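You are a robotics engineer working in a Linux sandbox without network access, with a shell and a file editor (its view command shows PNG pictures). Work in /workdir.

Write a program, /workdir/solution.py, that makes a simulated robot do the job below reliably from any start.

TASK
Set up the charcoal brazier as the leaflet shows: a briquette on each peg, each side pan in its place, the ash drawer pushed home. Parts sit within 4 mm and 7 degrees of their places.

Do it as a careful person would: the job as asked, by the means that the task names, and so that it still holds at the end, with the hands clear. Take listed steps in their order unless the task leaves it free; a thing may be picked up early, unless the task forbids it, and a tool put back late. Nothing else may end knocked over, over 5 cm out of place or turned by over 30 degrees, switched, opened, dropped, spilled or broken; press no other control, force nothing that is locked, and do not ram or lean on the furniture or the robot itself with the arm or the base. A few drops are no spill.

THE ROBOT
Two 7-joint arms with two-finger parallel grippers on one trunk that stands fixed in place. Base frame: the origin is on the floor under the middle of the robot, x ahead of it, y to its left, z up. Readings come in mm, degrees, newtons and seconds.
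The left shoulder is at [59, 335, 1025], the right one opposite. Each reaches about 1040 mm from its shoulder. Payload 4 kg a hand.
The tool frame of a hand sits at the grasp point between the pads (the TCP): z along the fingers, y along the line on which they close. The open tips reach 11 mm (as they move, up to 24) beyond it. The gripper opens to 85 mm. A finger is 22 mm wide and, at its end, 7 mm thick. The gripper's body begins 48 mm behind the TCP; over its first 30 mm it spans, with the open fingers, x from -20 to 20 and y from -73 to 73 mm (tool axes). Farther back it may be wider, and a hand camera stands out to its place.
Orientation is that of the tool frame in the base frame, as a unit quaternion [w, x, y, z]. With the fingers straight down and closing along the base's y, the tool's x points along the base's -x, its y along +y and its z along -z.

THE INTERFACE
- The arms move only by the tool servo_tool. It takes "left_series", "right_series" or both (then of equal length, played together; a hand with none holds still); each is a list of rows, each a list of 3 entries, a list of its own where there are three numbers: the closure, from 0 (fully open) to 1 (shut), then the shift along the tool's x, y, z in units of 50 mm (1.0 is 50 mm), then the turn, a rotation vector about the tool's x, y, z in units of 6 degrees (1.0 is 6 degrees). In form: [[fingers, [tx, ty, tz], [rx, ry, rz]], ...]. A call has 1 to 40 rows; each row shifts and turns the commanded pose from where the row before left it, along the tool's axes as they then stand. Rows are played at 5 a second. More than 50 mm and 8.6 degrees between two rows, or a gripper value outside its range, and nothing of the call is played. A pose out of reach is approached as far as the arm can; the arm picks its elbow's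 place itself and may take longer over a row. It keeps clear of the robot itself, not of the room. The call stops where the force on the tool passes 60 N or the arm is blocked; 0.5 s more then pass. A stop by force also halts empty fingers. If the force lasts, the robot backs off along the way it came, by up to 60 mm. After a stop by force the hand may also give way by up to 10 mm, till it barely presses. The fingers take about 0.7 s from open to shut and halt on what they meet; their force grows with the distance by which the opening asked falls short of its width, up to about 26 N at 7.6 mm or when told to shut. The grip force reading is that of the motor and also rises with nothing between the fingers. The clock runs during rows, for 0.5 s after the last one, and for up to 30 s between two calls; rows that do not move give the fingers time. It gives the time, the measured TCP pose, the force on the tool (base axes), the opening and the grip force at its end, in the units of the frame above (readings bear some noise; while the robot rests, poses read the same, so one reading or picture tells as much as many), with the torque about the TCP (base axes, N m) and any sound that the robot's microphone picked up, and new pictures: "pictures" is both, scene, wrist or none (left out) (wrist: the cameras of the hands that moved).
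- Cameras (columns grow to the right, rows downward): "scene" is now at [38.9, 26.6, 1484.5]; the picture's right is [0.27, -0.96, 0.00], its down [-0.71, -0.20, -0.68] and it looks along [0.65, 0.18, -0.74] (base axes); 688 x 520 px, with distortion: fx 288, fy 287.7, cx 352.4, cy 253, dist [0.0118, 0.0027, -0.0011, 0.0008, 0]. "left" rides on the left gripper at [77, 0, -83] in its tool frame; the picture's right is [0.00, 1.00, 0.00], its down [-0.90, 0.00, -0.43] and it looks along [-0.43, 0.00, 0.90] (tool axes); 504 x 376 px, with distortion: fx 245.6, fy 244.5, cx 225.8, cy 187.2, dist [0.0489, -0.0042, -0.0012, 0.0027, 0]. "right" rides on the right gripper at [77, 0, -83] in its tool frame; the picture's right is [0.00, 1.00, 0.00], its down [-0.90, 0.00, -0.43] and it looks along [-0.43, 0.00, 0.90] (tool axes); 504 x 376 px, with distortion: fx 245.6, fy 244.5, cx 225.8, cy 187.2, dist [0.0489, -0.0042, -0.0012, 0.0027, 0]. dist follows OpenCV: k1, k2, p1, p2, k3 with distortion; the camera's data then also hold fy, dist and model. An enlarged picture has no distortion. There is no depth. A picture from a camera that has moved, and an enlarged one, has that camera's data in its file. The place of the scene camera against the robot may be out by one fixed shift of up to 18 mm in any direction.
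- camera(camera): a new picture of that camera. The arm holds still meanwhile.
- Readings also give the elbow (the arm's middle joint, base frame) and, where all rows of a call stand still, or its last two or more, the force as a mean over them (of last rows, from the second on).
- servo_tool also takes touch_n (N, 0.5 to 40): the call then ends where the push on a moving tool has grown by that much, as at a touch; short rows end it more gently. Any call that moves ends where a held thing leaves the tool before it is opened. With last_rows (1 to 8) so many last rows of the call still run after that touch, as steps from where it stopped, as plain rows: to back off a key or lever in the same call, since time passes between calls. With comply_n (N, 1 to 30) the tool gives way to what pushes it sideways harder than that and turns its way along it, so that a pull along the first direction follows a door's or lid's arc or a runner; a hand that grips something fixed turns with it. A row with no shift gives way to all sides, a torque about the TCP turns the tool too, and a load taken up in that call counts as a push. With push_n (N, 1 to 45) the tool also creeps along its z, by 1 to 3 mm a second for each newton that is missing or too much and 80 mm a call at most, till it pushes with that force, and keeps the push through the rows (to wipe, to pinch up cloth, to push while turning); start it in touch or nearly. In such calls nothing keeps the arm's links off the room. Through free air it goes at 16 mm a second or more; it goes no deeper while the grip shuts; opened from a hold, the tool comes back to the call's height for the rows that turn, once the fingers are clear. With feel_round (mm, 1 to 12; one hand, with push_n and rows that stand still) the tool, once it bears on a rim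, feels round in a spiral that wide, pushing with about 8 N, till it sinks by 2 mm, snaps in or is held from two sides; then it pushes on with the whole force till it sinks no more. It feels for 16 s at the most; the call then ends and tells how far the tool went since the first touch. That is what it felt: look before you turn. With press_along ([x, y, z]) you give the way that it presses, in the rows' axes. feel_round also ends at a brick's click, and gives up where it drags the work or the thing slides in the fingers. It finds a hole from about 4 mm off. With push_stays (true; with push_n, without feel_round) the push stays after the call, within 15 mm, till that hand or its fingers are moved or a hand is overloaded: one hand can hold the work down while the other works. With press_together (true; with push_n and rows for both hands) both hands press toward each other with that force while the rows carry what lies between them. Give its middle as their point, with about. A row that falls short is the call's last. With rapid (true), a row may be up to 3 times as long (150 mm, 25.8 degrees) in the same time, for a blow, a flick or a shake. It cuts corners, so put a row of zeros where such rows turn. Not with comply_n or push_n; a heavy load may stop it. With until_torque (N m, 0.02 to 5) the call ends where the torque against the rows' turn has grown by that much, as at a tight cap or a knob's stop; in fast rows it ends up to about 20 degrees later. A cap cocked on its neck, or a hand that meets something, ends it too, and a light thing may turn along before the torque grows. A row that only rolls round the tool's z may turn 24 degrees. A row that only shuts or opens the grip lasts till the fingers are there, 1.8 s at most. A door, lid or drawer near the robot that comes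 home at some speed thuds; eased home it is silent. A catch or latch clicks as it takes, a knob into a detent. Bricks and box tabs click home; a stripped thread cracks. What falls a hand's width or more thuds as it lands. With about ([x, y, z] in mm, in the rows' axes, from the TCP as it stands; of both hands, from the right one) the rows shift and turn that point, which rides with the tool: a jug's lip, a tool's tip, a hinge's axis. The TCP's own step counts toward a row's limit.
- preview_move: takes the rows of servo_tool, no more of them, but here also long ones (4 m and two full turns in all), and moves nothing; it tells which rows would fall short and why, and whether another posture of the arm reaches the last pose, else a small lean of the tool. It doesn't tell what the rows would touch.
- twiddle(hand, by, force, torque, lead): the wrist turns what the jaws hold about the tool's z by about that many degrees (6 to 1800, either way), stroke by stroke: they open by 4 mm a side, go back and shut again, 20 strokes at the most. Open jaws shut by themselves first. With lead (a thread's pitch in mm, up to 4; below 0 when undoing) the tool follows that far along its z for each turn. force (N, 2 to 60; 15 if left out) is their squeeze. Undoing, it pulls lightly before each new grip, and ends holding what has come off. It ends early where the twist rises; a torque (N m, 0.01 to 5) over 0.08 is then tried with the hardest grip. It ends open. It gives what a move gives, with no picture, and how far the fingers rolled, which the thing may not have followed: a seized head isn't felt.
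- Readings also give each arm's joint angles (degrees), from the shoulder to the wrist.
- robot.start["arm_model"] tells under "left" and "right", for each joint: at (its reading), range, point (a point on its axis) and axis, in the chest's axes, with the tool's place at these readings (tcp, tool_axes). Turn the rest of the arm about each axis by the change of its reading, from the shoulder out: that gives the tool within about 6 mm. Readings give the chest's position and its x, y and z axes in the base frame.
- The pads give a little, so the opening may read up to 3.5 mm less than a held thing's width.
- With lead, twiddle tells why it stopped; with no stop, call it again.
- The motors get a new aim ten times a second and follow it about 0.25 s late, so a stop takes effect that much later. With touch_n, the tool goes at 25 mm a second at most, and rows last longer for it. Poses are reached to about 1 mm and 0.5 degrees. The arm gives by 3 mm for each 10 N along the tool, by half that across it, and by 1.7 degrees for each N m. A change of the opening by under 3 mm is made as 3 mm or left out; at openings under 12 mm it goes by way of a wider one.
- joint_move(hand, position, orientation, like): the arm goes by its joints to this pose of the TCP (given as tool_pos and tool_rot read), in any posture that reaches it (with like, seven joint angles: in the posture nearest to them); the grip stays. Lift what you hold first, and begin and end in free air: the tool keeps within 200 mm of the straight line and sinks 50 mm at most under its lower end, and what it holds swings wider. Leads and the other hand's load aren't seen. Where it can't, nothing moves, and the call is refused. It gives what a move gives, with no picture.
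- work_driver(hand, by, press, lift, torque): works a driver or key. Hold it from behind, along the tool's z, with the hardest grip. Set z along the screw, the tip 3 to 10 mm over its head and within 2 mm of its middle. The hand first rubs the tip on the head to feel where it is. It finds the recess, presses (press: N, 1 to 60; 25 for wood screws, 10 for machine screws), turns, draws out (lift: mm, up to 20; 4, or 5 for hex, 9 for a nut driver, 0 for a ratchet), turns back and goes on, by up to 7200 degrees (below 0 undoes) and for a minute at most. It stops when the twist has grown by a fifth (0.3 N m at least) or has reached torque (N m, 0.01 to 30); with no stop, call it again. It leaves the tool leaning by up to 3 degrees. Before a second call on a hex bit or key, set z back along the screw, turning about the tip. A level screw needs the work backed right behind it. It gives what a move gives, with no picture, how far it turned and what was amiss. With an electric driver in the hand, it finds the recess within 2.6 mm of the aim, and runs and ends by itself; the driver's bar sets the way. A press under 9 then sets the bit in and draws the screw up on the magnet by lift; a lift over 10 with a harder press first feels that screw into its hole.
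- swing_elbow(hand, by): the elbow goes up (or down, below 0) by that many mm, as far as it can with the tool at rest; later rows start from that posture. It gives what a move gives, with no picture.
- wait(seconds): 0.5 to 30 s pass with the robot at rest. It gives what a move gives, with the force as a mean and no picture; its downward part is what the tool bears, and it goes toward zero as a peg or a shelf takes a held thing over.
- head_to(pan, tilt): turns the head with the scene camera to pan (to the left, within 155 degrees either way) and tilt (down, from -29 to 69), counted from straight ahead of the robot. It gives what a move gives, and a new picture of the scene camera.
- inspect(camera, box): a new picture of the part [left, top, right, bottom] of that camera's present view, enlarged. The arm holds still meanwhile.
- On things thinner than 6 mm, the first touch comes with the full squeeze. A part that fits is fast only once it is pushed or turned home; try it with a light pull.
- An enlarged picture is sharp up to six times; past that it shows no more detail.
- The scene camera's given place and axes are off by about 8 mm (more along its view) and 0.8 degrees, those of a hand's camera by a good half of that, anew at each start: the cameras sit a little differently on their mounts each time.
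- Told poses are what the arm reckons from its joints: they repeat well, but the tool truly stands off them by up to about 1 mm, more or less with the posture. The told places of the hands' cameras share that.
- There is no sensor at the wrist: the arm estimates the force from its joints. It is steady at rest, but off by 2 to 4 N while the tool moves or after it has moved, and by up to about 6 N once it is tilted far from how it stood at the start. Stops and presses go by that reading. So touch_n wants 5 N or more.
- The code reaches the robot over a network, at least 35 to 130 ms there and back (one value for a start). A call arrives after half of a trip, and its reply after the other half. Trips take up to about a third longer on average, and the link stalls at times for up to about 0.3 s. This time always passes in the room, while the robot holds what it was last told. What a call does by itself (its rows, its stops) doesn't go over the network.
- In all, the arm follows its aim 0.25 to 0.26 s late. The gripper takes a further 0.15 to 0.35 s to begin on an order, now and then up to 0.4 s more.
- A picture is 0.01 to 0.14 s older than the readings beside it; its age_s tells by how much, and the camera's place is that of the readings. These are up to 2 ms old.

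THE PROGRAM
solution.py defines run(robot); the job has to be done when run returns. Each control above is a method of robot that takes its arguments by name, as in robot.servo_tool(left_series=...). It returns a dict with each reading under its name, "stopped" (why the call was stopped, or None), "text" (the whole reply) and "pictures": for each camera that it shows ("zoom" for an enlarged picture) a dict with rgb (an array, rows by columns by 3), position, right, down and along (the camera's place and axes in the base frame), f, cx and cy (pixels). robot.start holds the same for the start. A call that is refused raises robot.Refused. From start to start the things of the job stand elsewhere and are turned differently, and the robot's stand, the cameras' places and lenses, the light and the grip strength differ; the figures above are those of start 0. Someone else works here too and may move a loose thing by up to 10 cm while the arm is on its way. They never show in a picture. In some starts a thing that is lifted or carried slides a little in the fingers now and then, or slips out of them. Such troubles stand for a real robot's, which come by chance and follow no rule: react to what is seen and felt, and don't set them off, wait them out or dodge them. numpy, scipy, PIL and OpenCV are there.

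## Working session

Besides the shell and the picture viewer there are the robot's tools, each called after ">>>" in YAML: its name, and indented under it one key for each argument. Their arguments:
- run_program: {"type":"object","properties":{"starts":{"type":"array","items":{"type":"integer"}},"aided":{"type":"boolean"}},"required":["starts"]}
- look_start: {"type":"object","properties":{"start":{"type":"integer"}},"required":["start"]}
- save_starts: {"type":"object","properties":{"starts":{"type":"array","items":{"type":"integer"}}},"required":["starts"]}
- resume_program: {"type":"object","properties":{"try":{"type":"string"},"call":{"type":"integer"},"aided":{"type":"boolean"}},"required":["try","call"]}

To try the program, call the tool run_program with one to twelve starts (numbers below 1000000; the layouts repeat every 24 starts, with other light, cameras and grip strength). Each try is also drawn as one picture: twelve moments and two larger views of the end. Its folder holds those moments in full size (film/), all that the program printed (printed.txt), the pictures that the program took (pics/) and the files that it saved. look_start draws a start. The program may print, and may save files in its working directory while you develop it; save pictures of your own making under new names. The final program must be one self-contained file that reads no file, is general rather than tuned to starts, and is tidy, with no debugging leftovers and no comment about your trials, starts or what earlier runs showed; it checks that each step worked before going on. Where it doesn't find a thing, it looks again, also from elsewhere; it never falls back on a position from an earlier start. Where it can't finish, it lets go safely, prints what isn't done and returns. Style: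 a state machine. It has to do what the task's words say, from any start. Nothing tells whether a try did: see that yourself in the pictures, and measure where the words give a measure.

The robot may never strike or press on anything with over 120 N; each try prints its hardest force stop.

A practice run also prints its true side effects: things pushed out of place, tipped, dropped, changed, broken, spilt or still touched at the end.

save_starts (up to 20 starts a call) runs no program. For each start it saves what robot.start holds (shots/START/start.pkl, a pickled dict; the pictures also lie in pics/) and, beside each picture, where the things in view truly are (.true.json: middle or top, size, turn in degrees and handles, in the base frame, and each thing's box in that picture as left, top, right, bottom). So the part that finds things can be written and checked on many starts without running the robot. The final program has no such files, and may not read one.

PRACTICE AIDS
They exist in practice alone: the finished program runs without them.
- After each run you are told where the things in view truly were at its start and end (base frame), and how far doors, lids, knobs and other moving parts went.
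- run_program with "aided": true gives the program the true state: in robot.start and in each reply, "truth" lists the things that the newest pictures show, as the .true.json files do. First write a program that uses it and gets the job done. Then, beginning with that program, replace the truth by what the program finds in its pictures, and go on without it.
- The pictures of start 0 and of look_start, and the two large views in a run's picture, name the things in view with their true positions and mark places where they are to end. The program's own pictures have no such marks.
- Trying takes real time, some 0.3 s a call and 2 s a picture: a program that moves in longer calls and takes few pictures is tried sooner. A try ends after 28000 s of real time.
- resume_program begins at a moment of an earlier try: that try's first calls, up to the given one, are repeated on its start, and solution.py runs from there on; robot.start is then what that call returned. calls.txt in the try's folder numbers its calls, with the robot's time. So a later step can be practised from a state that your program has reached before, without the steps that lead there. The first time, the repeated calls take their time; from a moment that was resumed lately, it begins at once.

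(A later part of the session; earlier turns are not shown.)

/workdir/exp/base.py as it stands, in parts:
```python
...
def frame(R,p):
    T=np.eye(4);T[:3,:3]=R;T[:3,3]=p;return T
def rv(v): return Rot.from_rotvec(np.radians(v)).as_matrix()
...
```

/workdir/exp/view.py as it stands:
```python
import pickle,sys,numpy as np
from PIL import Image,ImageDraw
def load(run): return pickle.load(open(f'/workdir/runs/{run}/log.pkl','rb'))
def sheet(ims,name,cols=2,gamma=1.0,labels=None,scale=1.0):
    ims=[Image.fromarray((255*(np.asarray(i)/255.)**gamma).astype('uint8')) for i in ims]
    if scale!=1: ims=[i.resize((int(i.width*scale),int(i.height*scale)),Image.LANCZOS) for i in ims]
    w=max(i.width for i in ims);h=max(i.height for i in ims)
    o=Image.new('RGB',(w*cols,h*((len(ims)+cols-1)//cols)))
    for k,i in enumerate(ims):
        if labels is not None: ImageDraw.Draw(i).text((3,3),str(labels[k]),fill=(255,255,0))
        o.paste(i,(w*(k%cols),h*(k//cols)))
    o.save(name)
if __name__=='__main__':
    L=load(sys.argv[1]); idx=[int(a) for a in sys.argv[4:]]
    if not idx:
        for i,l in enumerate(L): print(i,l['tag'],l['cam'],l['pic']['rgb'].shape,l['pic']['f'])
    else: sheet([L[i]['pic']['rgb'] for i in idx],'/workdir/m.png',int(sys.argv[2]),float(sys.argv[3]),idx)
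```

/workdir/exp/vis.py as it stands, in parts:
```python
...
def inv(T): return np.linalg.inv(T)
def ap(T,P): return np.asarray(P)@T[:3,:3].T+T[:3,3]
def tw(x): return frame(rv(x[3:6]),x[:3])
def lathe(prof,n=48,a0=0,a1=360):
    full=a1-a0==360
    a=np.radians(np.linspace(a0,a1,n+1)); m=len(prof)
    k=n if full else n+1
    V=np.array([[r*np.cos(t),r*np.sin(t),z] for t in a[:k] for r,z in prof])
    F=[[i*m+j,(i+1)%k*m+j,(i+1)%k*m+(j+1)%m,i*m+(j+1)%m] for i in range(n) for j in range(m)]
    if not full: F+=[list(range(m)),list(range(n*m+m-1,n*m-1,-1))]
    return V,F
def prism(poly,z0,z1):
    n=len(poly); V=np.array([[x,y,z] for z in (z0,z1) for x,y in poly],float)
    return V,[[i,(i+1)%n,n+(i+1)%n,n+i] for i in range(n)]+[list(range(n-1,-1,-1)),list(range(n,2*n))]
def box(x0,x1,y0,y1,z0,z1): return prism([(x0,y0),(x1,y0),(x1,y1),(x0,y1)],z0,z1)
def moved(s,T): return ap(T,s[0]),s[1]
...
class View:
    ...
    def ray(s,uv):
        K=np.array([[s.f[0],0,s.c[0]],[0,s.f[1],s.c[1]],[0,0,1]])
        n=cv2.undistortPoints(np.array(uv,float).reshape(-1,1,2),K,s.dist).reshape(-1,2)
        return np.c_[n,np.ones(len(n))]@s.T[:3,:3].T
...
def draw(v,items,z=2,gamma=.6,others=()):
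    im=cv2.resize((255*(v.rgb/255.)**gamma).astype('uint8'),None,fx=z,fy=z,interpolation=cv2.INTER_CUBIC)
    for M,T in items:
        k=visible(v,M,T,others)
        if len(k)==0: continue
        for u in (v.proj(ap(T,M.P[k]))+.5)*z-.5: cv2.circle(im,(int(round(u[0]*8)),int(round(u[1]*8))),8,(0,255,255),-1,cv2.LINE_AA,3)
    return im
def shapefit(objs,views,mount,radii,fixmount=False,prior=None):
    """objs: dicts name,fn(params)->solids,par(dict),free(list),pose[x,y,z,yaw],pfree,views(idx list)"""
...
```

View /workdir/m1.png

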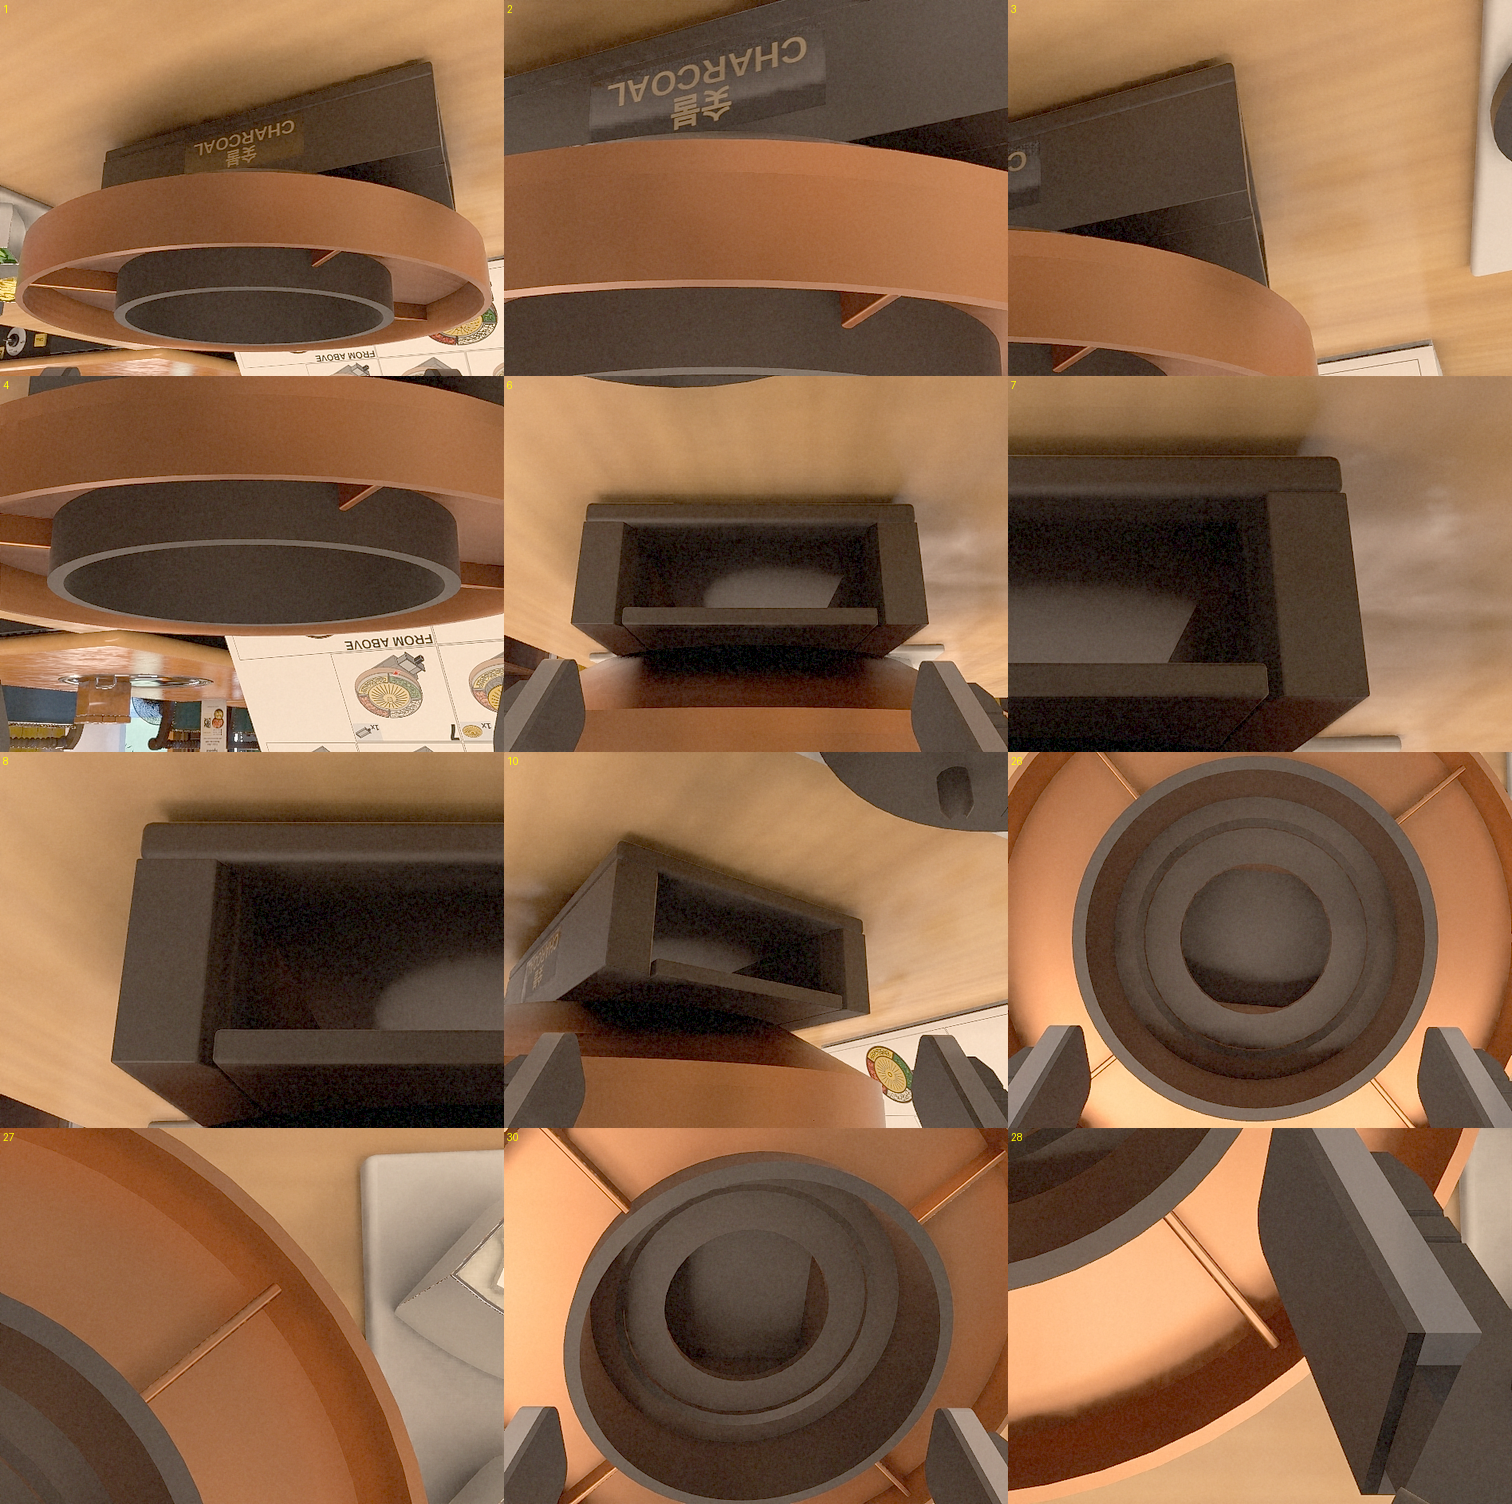

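View /workdir/m.png

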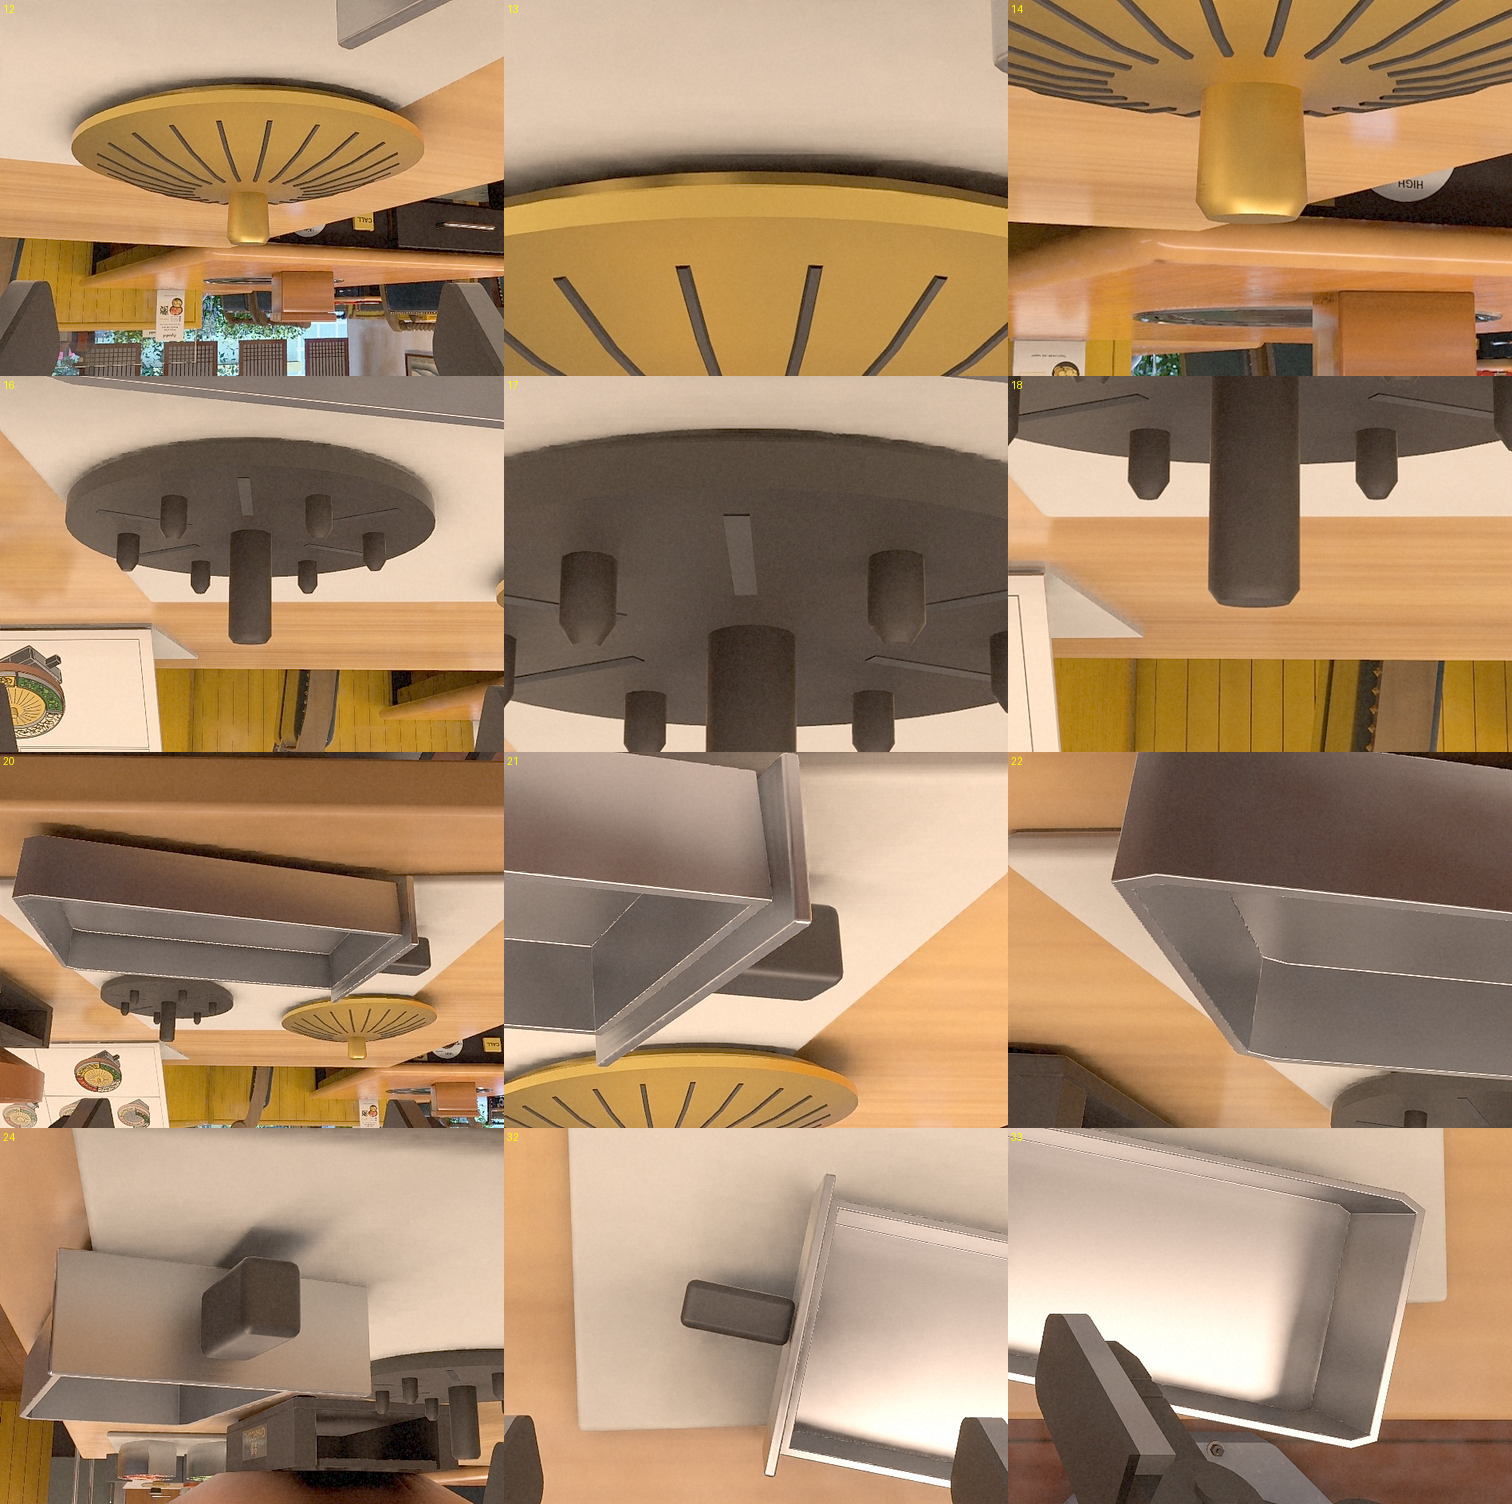

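```bash
cd /workdir; python3 exp/view.py 006_start11 4 0.6 35 36 39 40 43 45 47 50 53 56 51 54
```

```text
(no output)
```

View /workdir/m.png

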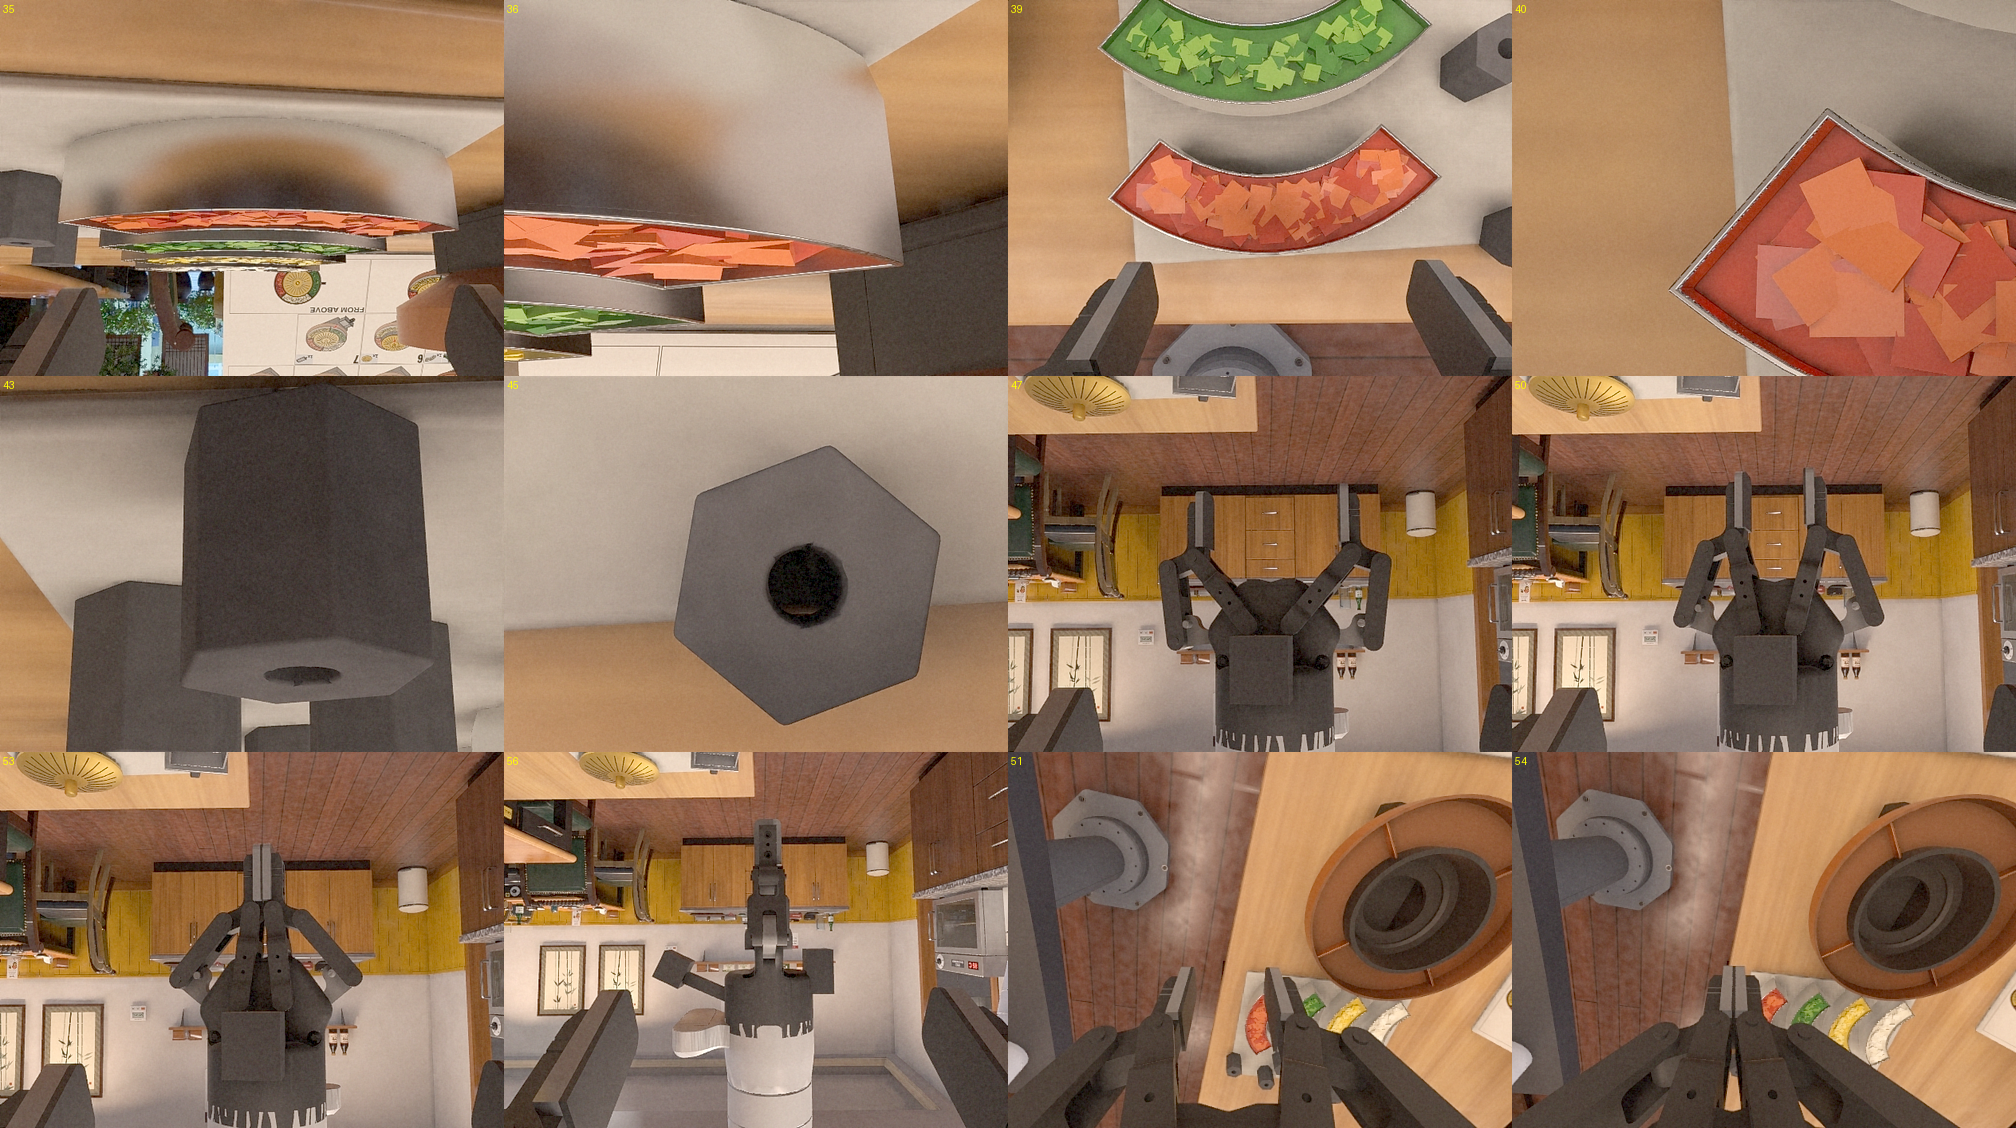

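```bash
cd /workdir/exp; cat > g2.py <<'E'
from vis import *
from view import *
np.set_printoptions(suppress=True,precision=1)
L=load('006_start11'); V=[View(l) for l in L]; mount=pickle.load(open('mount11.pkl','rb'))
for v in V:
    if v.cam in mount: v.T=v.told@tw(mount[v.cam])
def hit(i,T,ax,val,pts):
    v=V[i];Ti=inv(T);e=ap(Ti,v.T[:3,3]);d=v.ray(pts)@T[:3,:3]
    P=e+d*((val-e[ax])/d[:,ax:ax+1]); print(i,[tuple(p.round(1).tolist()) for p in P]); return P
B=frame(rv([0,0,-95]),[715.1,160.5,740])
P=hit(6,B,2,0,[(85,129),(408,128)]);xf=P[:,0].mean()
hit(6,B,0,xf,[(69,248),(424,248),(123,147),(373,146),(119,231),(373,231),(250,333)])
hit(1,B,2,0,[(430,62),(107,152)])
print('tray'); 
for i,pts in [(1,[(250,173),(250,243),(250,247),(250,352)]),(1,[(250,287),(250,291),(250,343)])]:
    v=V[i];e=ap(inv(B),v.T[:3,3])
    for d in v.ray(pts)@B[:3,:3]:
        o=[]
        for r in (131.5,128,82,76):
            a=d[:2]@d[:2];b=e[:2]@d[:2];c=e[:2]@e[:2]-r*r;s=np.sqrt(max(b*b-a*c,0)); o.append((r,round(e[2]+d[2]*(-b-s)/a,1),round(e[2]+d[2]*(-b+s)/a,1)))
        print(np.array(o).tolist())
hit(26,B,2,108,[(65,187),(78,187),(416,187),(430,187)])
for z in (55,65,75): hit(26,B,2,z,[(108,187),(137,187),(173,187),(323,187),(358,187),(388,187)])
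print('grate');G=frame(rv([0,0,-88]),[721.3,412,748])
hit(16,G,1,0,[(229,262),(272,262),(250,267),(250,157)])
hit(17,G,1,-36.4,[(56,178),(112,178),(56,240),(112,240),(72,265),(98,265)])
print('plate');Pl=frame(rv([0,0,25]),[786.3,602.7,748])
hit(14,Pl,0,0,[(194,90),(293,90),(189,205),(299,205),(244,218)])
hit(13,Pl,0,-81,[(252,185),(252,217)]);hit(13,Pl,2,0,[(252,172)])
print('drawer');D=frame(rv([0,0,-101]),[564,489,748])
hit(32,D,2,35,[(322,47),(331,48),(261,346),(270,348)]);hit(32,D,2,28,[(183,150),(177,193),(291,170),(283,216)])
hit(32,D,2,30,[(334,73),(280,331)]);hit(33,D,2,30,[(394,64),(416,85),(371,304),(345,318)])
hit(24,D,0,-70,[(57,121),(49,247),(367,160),(370,268)]);hit(24,D,0,-104,[(245,130),(300,135),(245,208),(300,208)])
hit(21,D,1,-41,[(253,20),(266,148)]);hit(21,D,1,41,[(253,20),(266,148)])
print('pan');K=frame(rv([0,0,-87]),[587,-108,748])
hit(39,K,2,34,[(152,139),(101,198),(373,124),(431,177),(265,175),(270,253)])
print('gripper')
for i,ax,pts in [(56,1,[(150,222),(163,198),(187,210),(174,235),(168,275),(176,304),(200,306),(222,300),(308,197),(329,197),(330,241),(222,240),(310,240),(222,350),(310,350),(245,150),(283,150),(263,68)]),(47,0,[(153,188),(160,272),(383,188),(375,272),(183,125),(183,165),(190,115),(200,115),(265,202),(202,250),(330,250)]),(50,0,[(183,175),(163,245),(345,165),(372,245),(210,120),(210,150),(200,165),(216,96),(226,96)]),(53,0,[(163,228),(362,228),(225,160),(300,160),(244,120),(280,120)])]:
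    hit(i,L[i]['left'],ax,0,pts)
E
python3 g2.py
```

```text
6 [(-107.1, -62.1, 0.0), (-109.3, 61.3, 0.0)]
6 [(-108.2, -62.1, 47.0), (-108.2, 62.5, 46.7), (-108.2, -46.6, 8.0), (-108.2, 47.6, 7.1), (-108.2, -45.2, 40.8), (-108.2, 45.0, 40.5), (-108.2, 1.2, 75.8)]
1 [(-116.1, -53.8, 0.0), (79.2, -52.8, 0.0)]
tray
[[131.5, 77.9, -66.0], [128.0, 76.0, -64.1], [82.0, 50.8, -38.9], [76.0, 47.5, -35.6]]
[[131.5, 105.1, 5.1], [128.0, 103.8, 6.5], [82.0, 86.3, 24.0], [76.0, 84.0, 26.3]]
[[131.5, 106.6, 9.0], [128.0, 105.3, 10.3], [82.0, 88.3, 27.4], [76.0, 86.0, 29.6]]
[[131.5, 143.3, 105.0], [128.0, 142.8, 105.5], [82.0, 136.1, 112.2], [76.0, 135.2, 113.0]]
[[131.5, 121.1, 46.9], [128.0, 120.1, 47.9], [82.0, 107.2, 60.9], [76.0, 105.5, 62.6]]
[[131.5, 122.5, 50.6], [128.0, 121.6, 51.6], [82.0, 109.0, 64.2], [76.0, 107.4, 65.8]]
[[131.5, 140.3, 97.2], [128.0, 139.8, 97.7], [82.0, 132.2, 105.3], [76.0, 131.2, 106.3]]
26 [(-80.3, -7.2, 108.0), (-74.6, -6.6, 108.0), (74.7, 7.8, 108.0), (80.9, 8.4, 108.0)]
26 [(-76.4, -7.4, 55.0), (-60.6, -5.9, 55.0), (-40.9, -4.0, 55.0), (41.3, 3.9, 55.0), (60.6, 5.8, 55.0), (77.2, 7.4, 55.0)]
26 [(-73.6, -7.0, 65.0), (-58.4, -5.6, 65.0), (-39.4, -3.7, 65.0), (39.8, 3.9, 65.0), (58.4, 5.7, 65.0), (74.4, 7.2, 65.0)]
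26 [(-70.8, -6.7, 75.0), (-56.1, -5.2, 75.0), (-37.9, -3.5, 75.0), (38.3, 3.9, 75.0), (56.2, 5.6, 75.0), (71.5, 7.1, 75.0)]
grate
16 [(6.2, 0.0, 41.8), (-7.6, 0.0, 41.8), (-0.6, 0.0, 43.4), (-0.3, 0.0, 6.6)]
17 [(23.8, -36.4, 6.8), (16.4, -36.4, 6.8), (23.5, -36.4, 15.4), (16.1, -36.4, 15.4), (21.2, -36.4, 18.9), (17.8, -36.4, 18.9)]
plate
14 [(0.0, -8.5, 25.2), (0.0, 9.3, 25.1), (0.0, -9.2, 46.0), (0.0, 10.3, 46.0), (0.0, 0.5, 48.3)]
13 [(-81.0, 0.0, 5.3), (-81.0, 0.0, 9.7)]
13 [(-72.5, -0.0, 0.0)]
drawer
32 [(-68.2, 47.1, 35.0), (-65.4, 47.3, 35.0), (-68.4, -46.3, 35.0), (-65.6, -46.3, 35.0)]
32 [(-104.3, 8.1, 28.0), (-103.5, -5.6, 28.0), (-69.6, 8.6, 28.0), (-69.2, -6.2, 28.0)]
32 [(-62.5, 41.0, 30.0), (-63.1, -41.8, 30.0)]
33 [(91.6, 41.2, 30.0), (99.8, 36.2, 30.0), (100.1, -34.3, 30.0), (92.9, -40.2, 30.0)]
24 [(-70.0, -47.9, 0.9), (-70.0, -47.5, 34.7), (-70.0, 46.4, 0.7), (-70.0, 46.2, 34.4)]
24 [(-104.0, -7.4, 8.8), (-104.0, 7.2, 8.1), (-104.0, -7.3, 28.0), (-104.0, 7.0, 26.7)]
21 [(-63.6, -41.0, 0.1), (-64.5, -41.0, 26.8)]
21 [(-115.6, 41.0, -58.0), (-116.9, 41.0, -17.2)]
pan
39 [(-54.3, 30.4, 34.0), (-84.5, -0.6, 34.0), (67.8, 31.8, 34.0), (98.1, 1.0, 34.0), (6.9, 7.1, 34.0), (7.3, -36.1, 34.0)]
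gripper
56 [(92.4, 0.0, -109.2), (81.3, 0.0, -88.0), (59.8, 0.0, -98.6), (70.9, 0.0, -120.5), (75.6, 0.0, -155.1), (68.1, 0.0, -179.8), (47.2, 0.0, -181.4), (28.1, 0.0, -176.2), (-47.5, 0.0, -86.9), (-66.1, 0.0, -86.8), (-66.5, 0.0, -125.3), (28.5, 0.0, -124.7), (-49.0, 0.0, -124.5), (27.7, 0.0, -218.3), (-48.1, 0.0, -218.0), (8.6, 0.0, -45.1), (-25.5, 0.0, -45.0), (-7.5, 0.0, 29.9)]
47 [(0.0, 71.3, -38.9), (0.0, 65.2, -96.9), (0.0, -84.3, -42.0), (0.0, -78.3, -95.5), (0.0, 50.0, 4.9), (0.0, 49.7, -23.3), (0.0, 45.0, 11.7), (0.0, 37.8, 11.4), (0.0, -7.7, -49.8), (0.0, 35.5, -81.8), (0.0, -50.2, -81.6)]
50 [(0.0, 49.6, -30.3), (0.0, 63.3, -78.5), (0.0, -60.6, -26.4), (0.0, -76.8, -78.4), (0.0, 30.6, 7.6), (0.0, 30.5, -13.4), (0.0, 37.5, -23.6), (0.0, 26.5, 24.3), (0.0, 19.4, 23.9)]
53 [(0.0, 63.5, -66.7), (0.0, -70.8, -67.4), (0.0, 19.8, -20.6), (0.0, -31.3, -22.1), (0.0, 6.7, 6.6), (0.0, -18.0, 5.5)]
```

```bash
cd /workdir/exp; cat > g3.py <<'E'
from vis import *
from view import *
np.set_printoptions(suppress=True,precision=2)
L=load('005_start11')+load('006_start11'); V=[View(l) for l in L]; o=36
mount=pickle.load(open('mount11.pkl','rb'))
def grate(r,h,c,pr,ph,pc,R,q,qh,qt,qr):
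    S=[lathe([(0,0),(r-c,0),(r,c),(r,h),(0,h)],64),lathe([(0,h),(pr,h),(pr,ph-pc),(pr-pc,ph),(0,ph)],24)]
    for k in range(6): S.append(moved(lathe([(0,h),(q,h),(q,qh),(qr,qt),(0,qt)],16),frame(np.eye(3),rv([0,0,60*k])@[R,0,0])))
    return S
def plate(r,z0,z1,rs,kr,k0,k1,kc):
    return [lathe([(0,0),(rs,0),(rs,z0),(r,z0),(r,z1),(52,z1+(k0-z1)*.55),(kr,k0),(kr,k1-kc),(kr-kc,k1),(0,k1)],64)]
def brazier(ro,ri,z0,z1,rb,rbi,zf,zl,rl,zb,rh,xf,xb,w,hb,wi,f0,f1,dz,dt,zt):
    S=[lathe([(rb,z0),(ro,z0),(ro,z1),(ri,z1),(ri,zf),(rb,zf)],96),lathe([(rh,hb),(rb,hb),(rb,zt),(rbi,zt),(rbi,zl),(rl,zl),(rl,zb),(rh,zb)],64)]
    S+=[box(xf,xb,-w,w,0,f0),box(xf,xb,-w,-wi,f0,hb),box(xf,xb,wi,w,f0,hb),box(xf,-50,-wi,wi,f1,hb)]
    for k in range(4): S.append(moved(box(rb,ri,-dt,dt,zf,dz),frame(rv([0,0,45+90*k]),[0,0,0])))
    return S
def drawer(x0,x1,w,h,t,cx,cy,p0,pw,ph,pb,h0,hw,hz0,hz1):
    S=[box(p0,x0,-pw,pw,pb,ph),box(h0,p0,-hw,hw,hz0,hz1)]
    O=[(x0,-w),(x1-cx,-w),(x1,-w+cy),(x1,w-cy),(x1-cx,w),(x0,w)]; I=[(x0+t,-w+t),(x1-cx-t*.3,-w+t),(x1-t,-w+cy+t*.5),(x1-t,w-cy-t*.5),(x1-cx-t*.3,w-t),(x0+t,w-t)]
    Vv=np.array([[x,y,z] for ring,z in ((O,0),(O,h),(I,h),(I,2)) for x,y in ring],float)
    F=[[j*6+i,j*6+(i+1)%6,j*6+6+(i+1)%6,j*6+6+i] for j in range(3) for i in range(6)]+[[5,4,3,2,1,0],[18,19,20,21,22,23]]
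    return S+[(Vv,F)]
def pan(r0,r1,a,h,c,cy):
    return [moved(lathe([(r0+c,0),(r1-c,0),(r1,c),(r1,h),(r0,h),(r0,c)],32,-90-a,-90+a),frame(np.eye(3),[0,cy,0]))]
def briq(af,h,r):
    R=af/np.sqrt(3); return [prism([(R*np.cos(t),R*np.sin(t)) for t in np.radians(np.arange(30,390,60))],0,h),lathe([(0,h-1),(r,h-1),(r,h+.01),(0,h+.01)],16)]
G=dict(name='g',fn=grate,par=dict(r=60,h=7,c=1.5,pr=7,ph=44,pc=1.5,R=42,q=3.7,qh=15.4,qt=19,qr=1.7),free=[],pose=[721.3,412,748,-88],pfree=[0,1,3],views=[0,1,2,3,4,5,11,13,19,21]+[o+i for i in(15,16,17,18,20)],step=2)
P=dict(name='p',fn=plate,par=dict(r=81,z0=5,z1=9,rs=73,kr=9.5,k0=25,k1=49,kc=2),free=[],pose=[786.3,602.7,748,0],pfree=[0,1],views=[0,6,7,8,9,12]+[o+i for i in(11,12,13,14,20,21)])
B=dict(name='b',fn=brazier,par=dict(ro=131.5,ri=128,z0=76,z1=104,rb=81,rbi=75,zf=82,zl=62,rl=59,zb=56,rh=41,xf=-110,xb=82,w=61,hb=47,wi=46,f0=7,f1=40.5,dz=96,dt=1.5,zt=108),free=[],pose=[715.1,160.5,740,-95],pfree=[0,1,3],views=[0,18,19,20,21,22,23]+[o+i for i in(0,1,2,3,4,5,6,7,8,9,10,25,26,27,28,29,30)])
D=dict(name='d',fn=drawer,par=dict(x0=-65.5,x1=102,w=42,h=29,t=2,cx=8,cy=6,p0=-68.5,pw=47.5,ph=35,pb=0.5,h0=-104,hw=7.3,hz0=8,hz1=28),free=[],pose=[564,489,748,-101],pfree=[3],views=[11,13,15,17]+[o+i for i in(20,21,22,24,32,33)])
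shapefit([G,P,B],V,mount,[8,5])
for ob in (G,P,B,D): ob['free']=list(ob['par'])
D['pose'][0]+=.3;D['pose'][1]+=.8
it=shapefit([G,P,B,D],V,mount,[5,4,3,2,2])
mr={'right':[0,0,0,0,0,0.]}
Q=[dict(name='q',fn=briq,par=dict(af=32,h=36,r=5.3),free=[],pose=p,pfree=[],views=[25,27,29,30,31,32,33,34,35]+[o+i for i in vv],step=2) for p,vv in [([559,-253,748,-160],(41,42,43,44,45)),([660,-228,748,-92],()),([637,-280,748,-76],())]]
K=[dict(name='k',fn=pan,par=dict(r0=83,r1=126,a=43.5,h=34,c=3,cy=93),free=[],pose=p,pfree=[],views=[24,25,26,27,28,29,34,35]+[o+i for i in vv]) for p,vv in [([587,-108,748,-87],(35,36,37,38,39,40)),([665,-104,748,-87],(39,))]]
shapefit(Q+K,V,mr,[25,20,15,10,6])
for ob in Q+K: ob['free']=list(ob['par']); ob['pfree']=[0,1,3]
for ob in K: ob['free'].remove('cy')
it2=shapefit(Q+K,V,mr,[5,4,3,2])
mount.update(mr);pickle.dump(mount,open('mount11b.pkl','wb'))
sheet([draw(V[i],it,1) for i in (o+1,o+6,o+10,o+30,o+12,o+16,o+20,o+24,11)]+[draw(V[i],it2,1) for i in (o+35,o+39,33)],'/workdir/m.png',3)
E
time python3 g3.py
```

```text
R 8 n 36362 med 0.718
R 5 n 36318 med 0.633
g [721.12 412.18 748.   -87.89] {'r': 60.0, 'h': 7.0, 'c': 1.5, 'pr': 7.0, 'ph': 44.0, 'pc': 1.5, 'R': 42.0, 'q': 3.7, 'qh': 15.4, 'qt': 19.0, 'qr': 1.7}
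p [786.32 602.84 748.     0.  ] {'r': 81.0, 'z0': 5.0, 'z1': 9.0, 'rs': 73.0, 'kr': 9.5, 'k0': 25.0, 'k1': 49.0, 'kc': 2.0}
b [715.09 160.49 740.   -94.85] {'ro': 131.5, 'ri': 128.0, 'z0': 76.0, 'z1': 104.0, 'rb': 81.0, 'rbi': 75.0, 'zf': 82.0, 'zl': 62.0, 'rl': 59.0, 'zb': 56.0, 'rh': 41.0, 'xf': -110.0, 'xb': 82.0, 'w': 61.0, 'hb': 47.0, 'wi': 46.0, 'f0': 7.0, 'f1': 40.5, 'dz': 96.0, 'dt': 1.5, 'zt': 108.0}
{'left': [0.422, -1.917, -6.194, -0.594, 0.64, -0.422]}
R 5 n 40844 med 0.439
R 4 n 40692 med 0.386
R 3 n 40561 med 0.351
R 2 n 39810 med 0.32
R 2 n 39852 med 0.318
g [720.59 412.1  748.   -87.88] {'r': 59.83, 'h': 8.23, 'c': 2.21, 'pr': 6.67, 'ph': 44.25, 'pc': 1.19, 'R': 40.93, 'q': 3.55, 'qh': 16.04, 'qt': 20.25, 'qr': 1.72}
p [785.6  602.62 748.     0.  ] {'r': 80.78, 'z0': 6.03, 'z1': 10.26, 'rs': 70.87, 'kr': 9.64, 'k0': 26.62, 'k1': 49.42, 'kc': 1.66}
b [714.5  160.52 740.   -94.81] {'ro': 131.33, 'ri': 127.66, 'z0': 78.12, 'z1': 105.81, 'rb': 81.88, 'rbi': 75.91, 'zf': 84.29, 'zl': 63.73, 'rl': 60.51, 'zb': 56.56, 'rh': 41.83, 'xf': -110.3, 'xb': 81.56, 'w': 61.69, 'hb': 48.55, 'wi': 46.56, 'f0': 7.46, 'f1': 42.32, 'dz': 96.64, 'dt': 1.0, 'zt': 107.89}
d [ 564.3   489.8   748.   -101.15] {'x0': -65.59, 'x1': 103.73, 'w': 42.61, 'h': 28.19, 't': 2.27, 'cx': 9.03, 'cy': 5.24, 'p0': -67.44, 'pw': 47.74, 'ph': 35.48, 'pb': 1.87, 'h0': -130.61, 'hw': 6.62, 'hz0': 8.31, 'hz1': 27.29}
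{'left': [0.406, -0.365, -7.757, -0.448, 0.623, -0.398]}
R 25 n 7325 med 2.963
R 20 n 7299 med 1.831
R 15 n 7284 med 1.351
R 10 n 7342 med 1.123
R 6 n 7321 med 0.95
q [ 559 -253  748 -160] {'af': 32.0, 'h': 36.0, 'r': 5.3}
q [ 660 -228  748  -92] {'af': 32.0, 'h': 36.0, 'r': 5.3}
q [ 637 -280  748  -76] {'af': 32.0, 'h': 36.0, 'r': 5.3}
k [ 587 -108  748  -87] {'r0': 83.0, 'r1': 126.0, 'a': 43.5, 'h': 34.0, 'c': 3.0, 'cy': 93.0}
k [ 665 -104  748  -87] {'r0': 83.0, 'r1': 126.0, 'a': 43.5, 'h': 34.0, 'c': 3.0, 'cy': 93.0}
{'right': [-6.211, -0.893, 9.555, 0.334, -0.049, 0.374]}
R 5 n 7329 med 0.464
R 4 n 7413 med 0.383
R 3 n 7373 med 0.35
R 2 n 7270 med 0.335
q [ 558.55 -252.88  748.   -159.61] {'af': 31.59, 'h': 35.68, 'r': 5.24}
q [ 659.49 -228.67  748.    -92.23] {'af': 31.69, 'h': 35.09, 'r': 5.2}
q [ 637.31 -280.83  748.    -76.06] {'af': 31.72, 'h': 35.07, 'r': 5.27}
k [ 587.74 -107.69  748.    -87.2 ] {'r0': 84.36, 'r1': 124.57, 'a': 43.03, 'h': 33.91, 'c': 1.0, 'cy': 93.0}
k [ 665.8  -104.09  748.    -86.79] {'r0': 84.46, 'r1': 124.96, 'a': 42.79, 'h': 34.25, 'c': 3.12, 'cy': 93.0}
{'right': [-5.375, -1.779, 10.559, 0.111, -0.298, 0.477]}
real	0m55.228s
user	1m14.897s
sys	0m1.818s
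```

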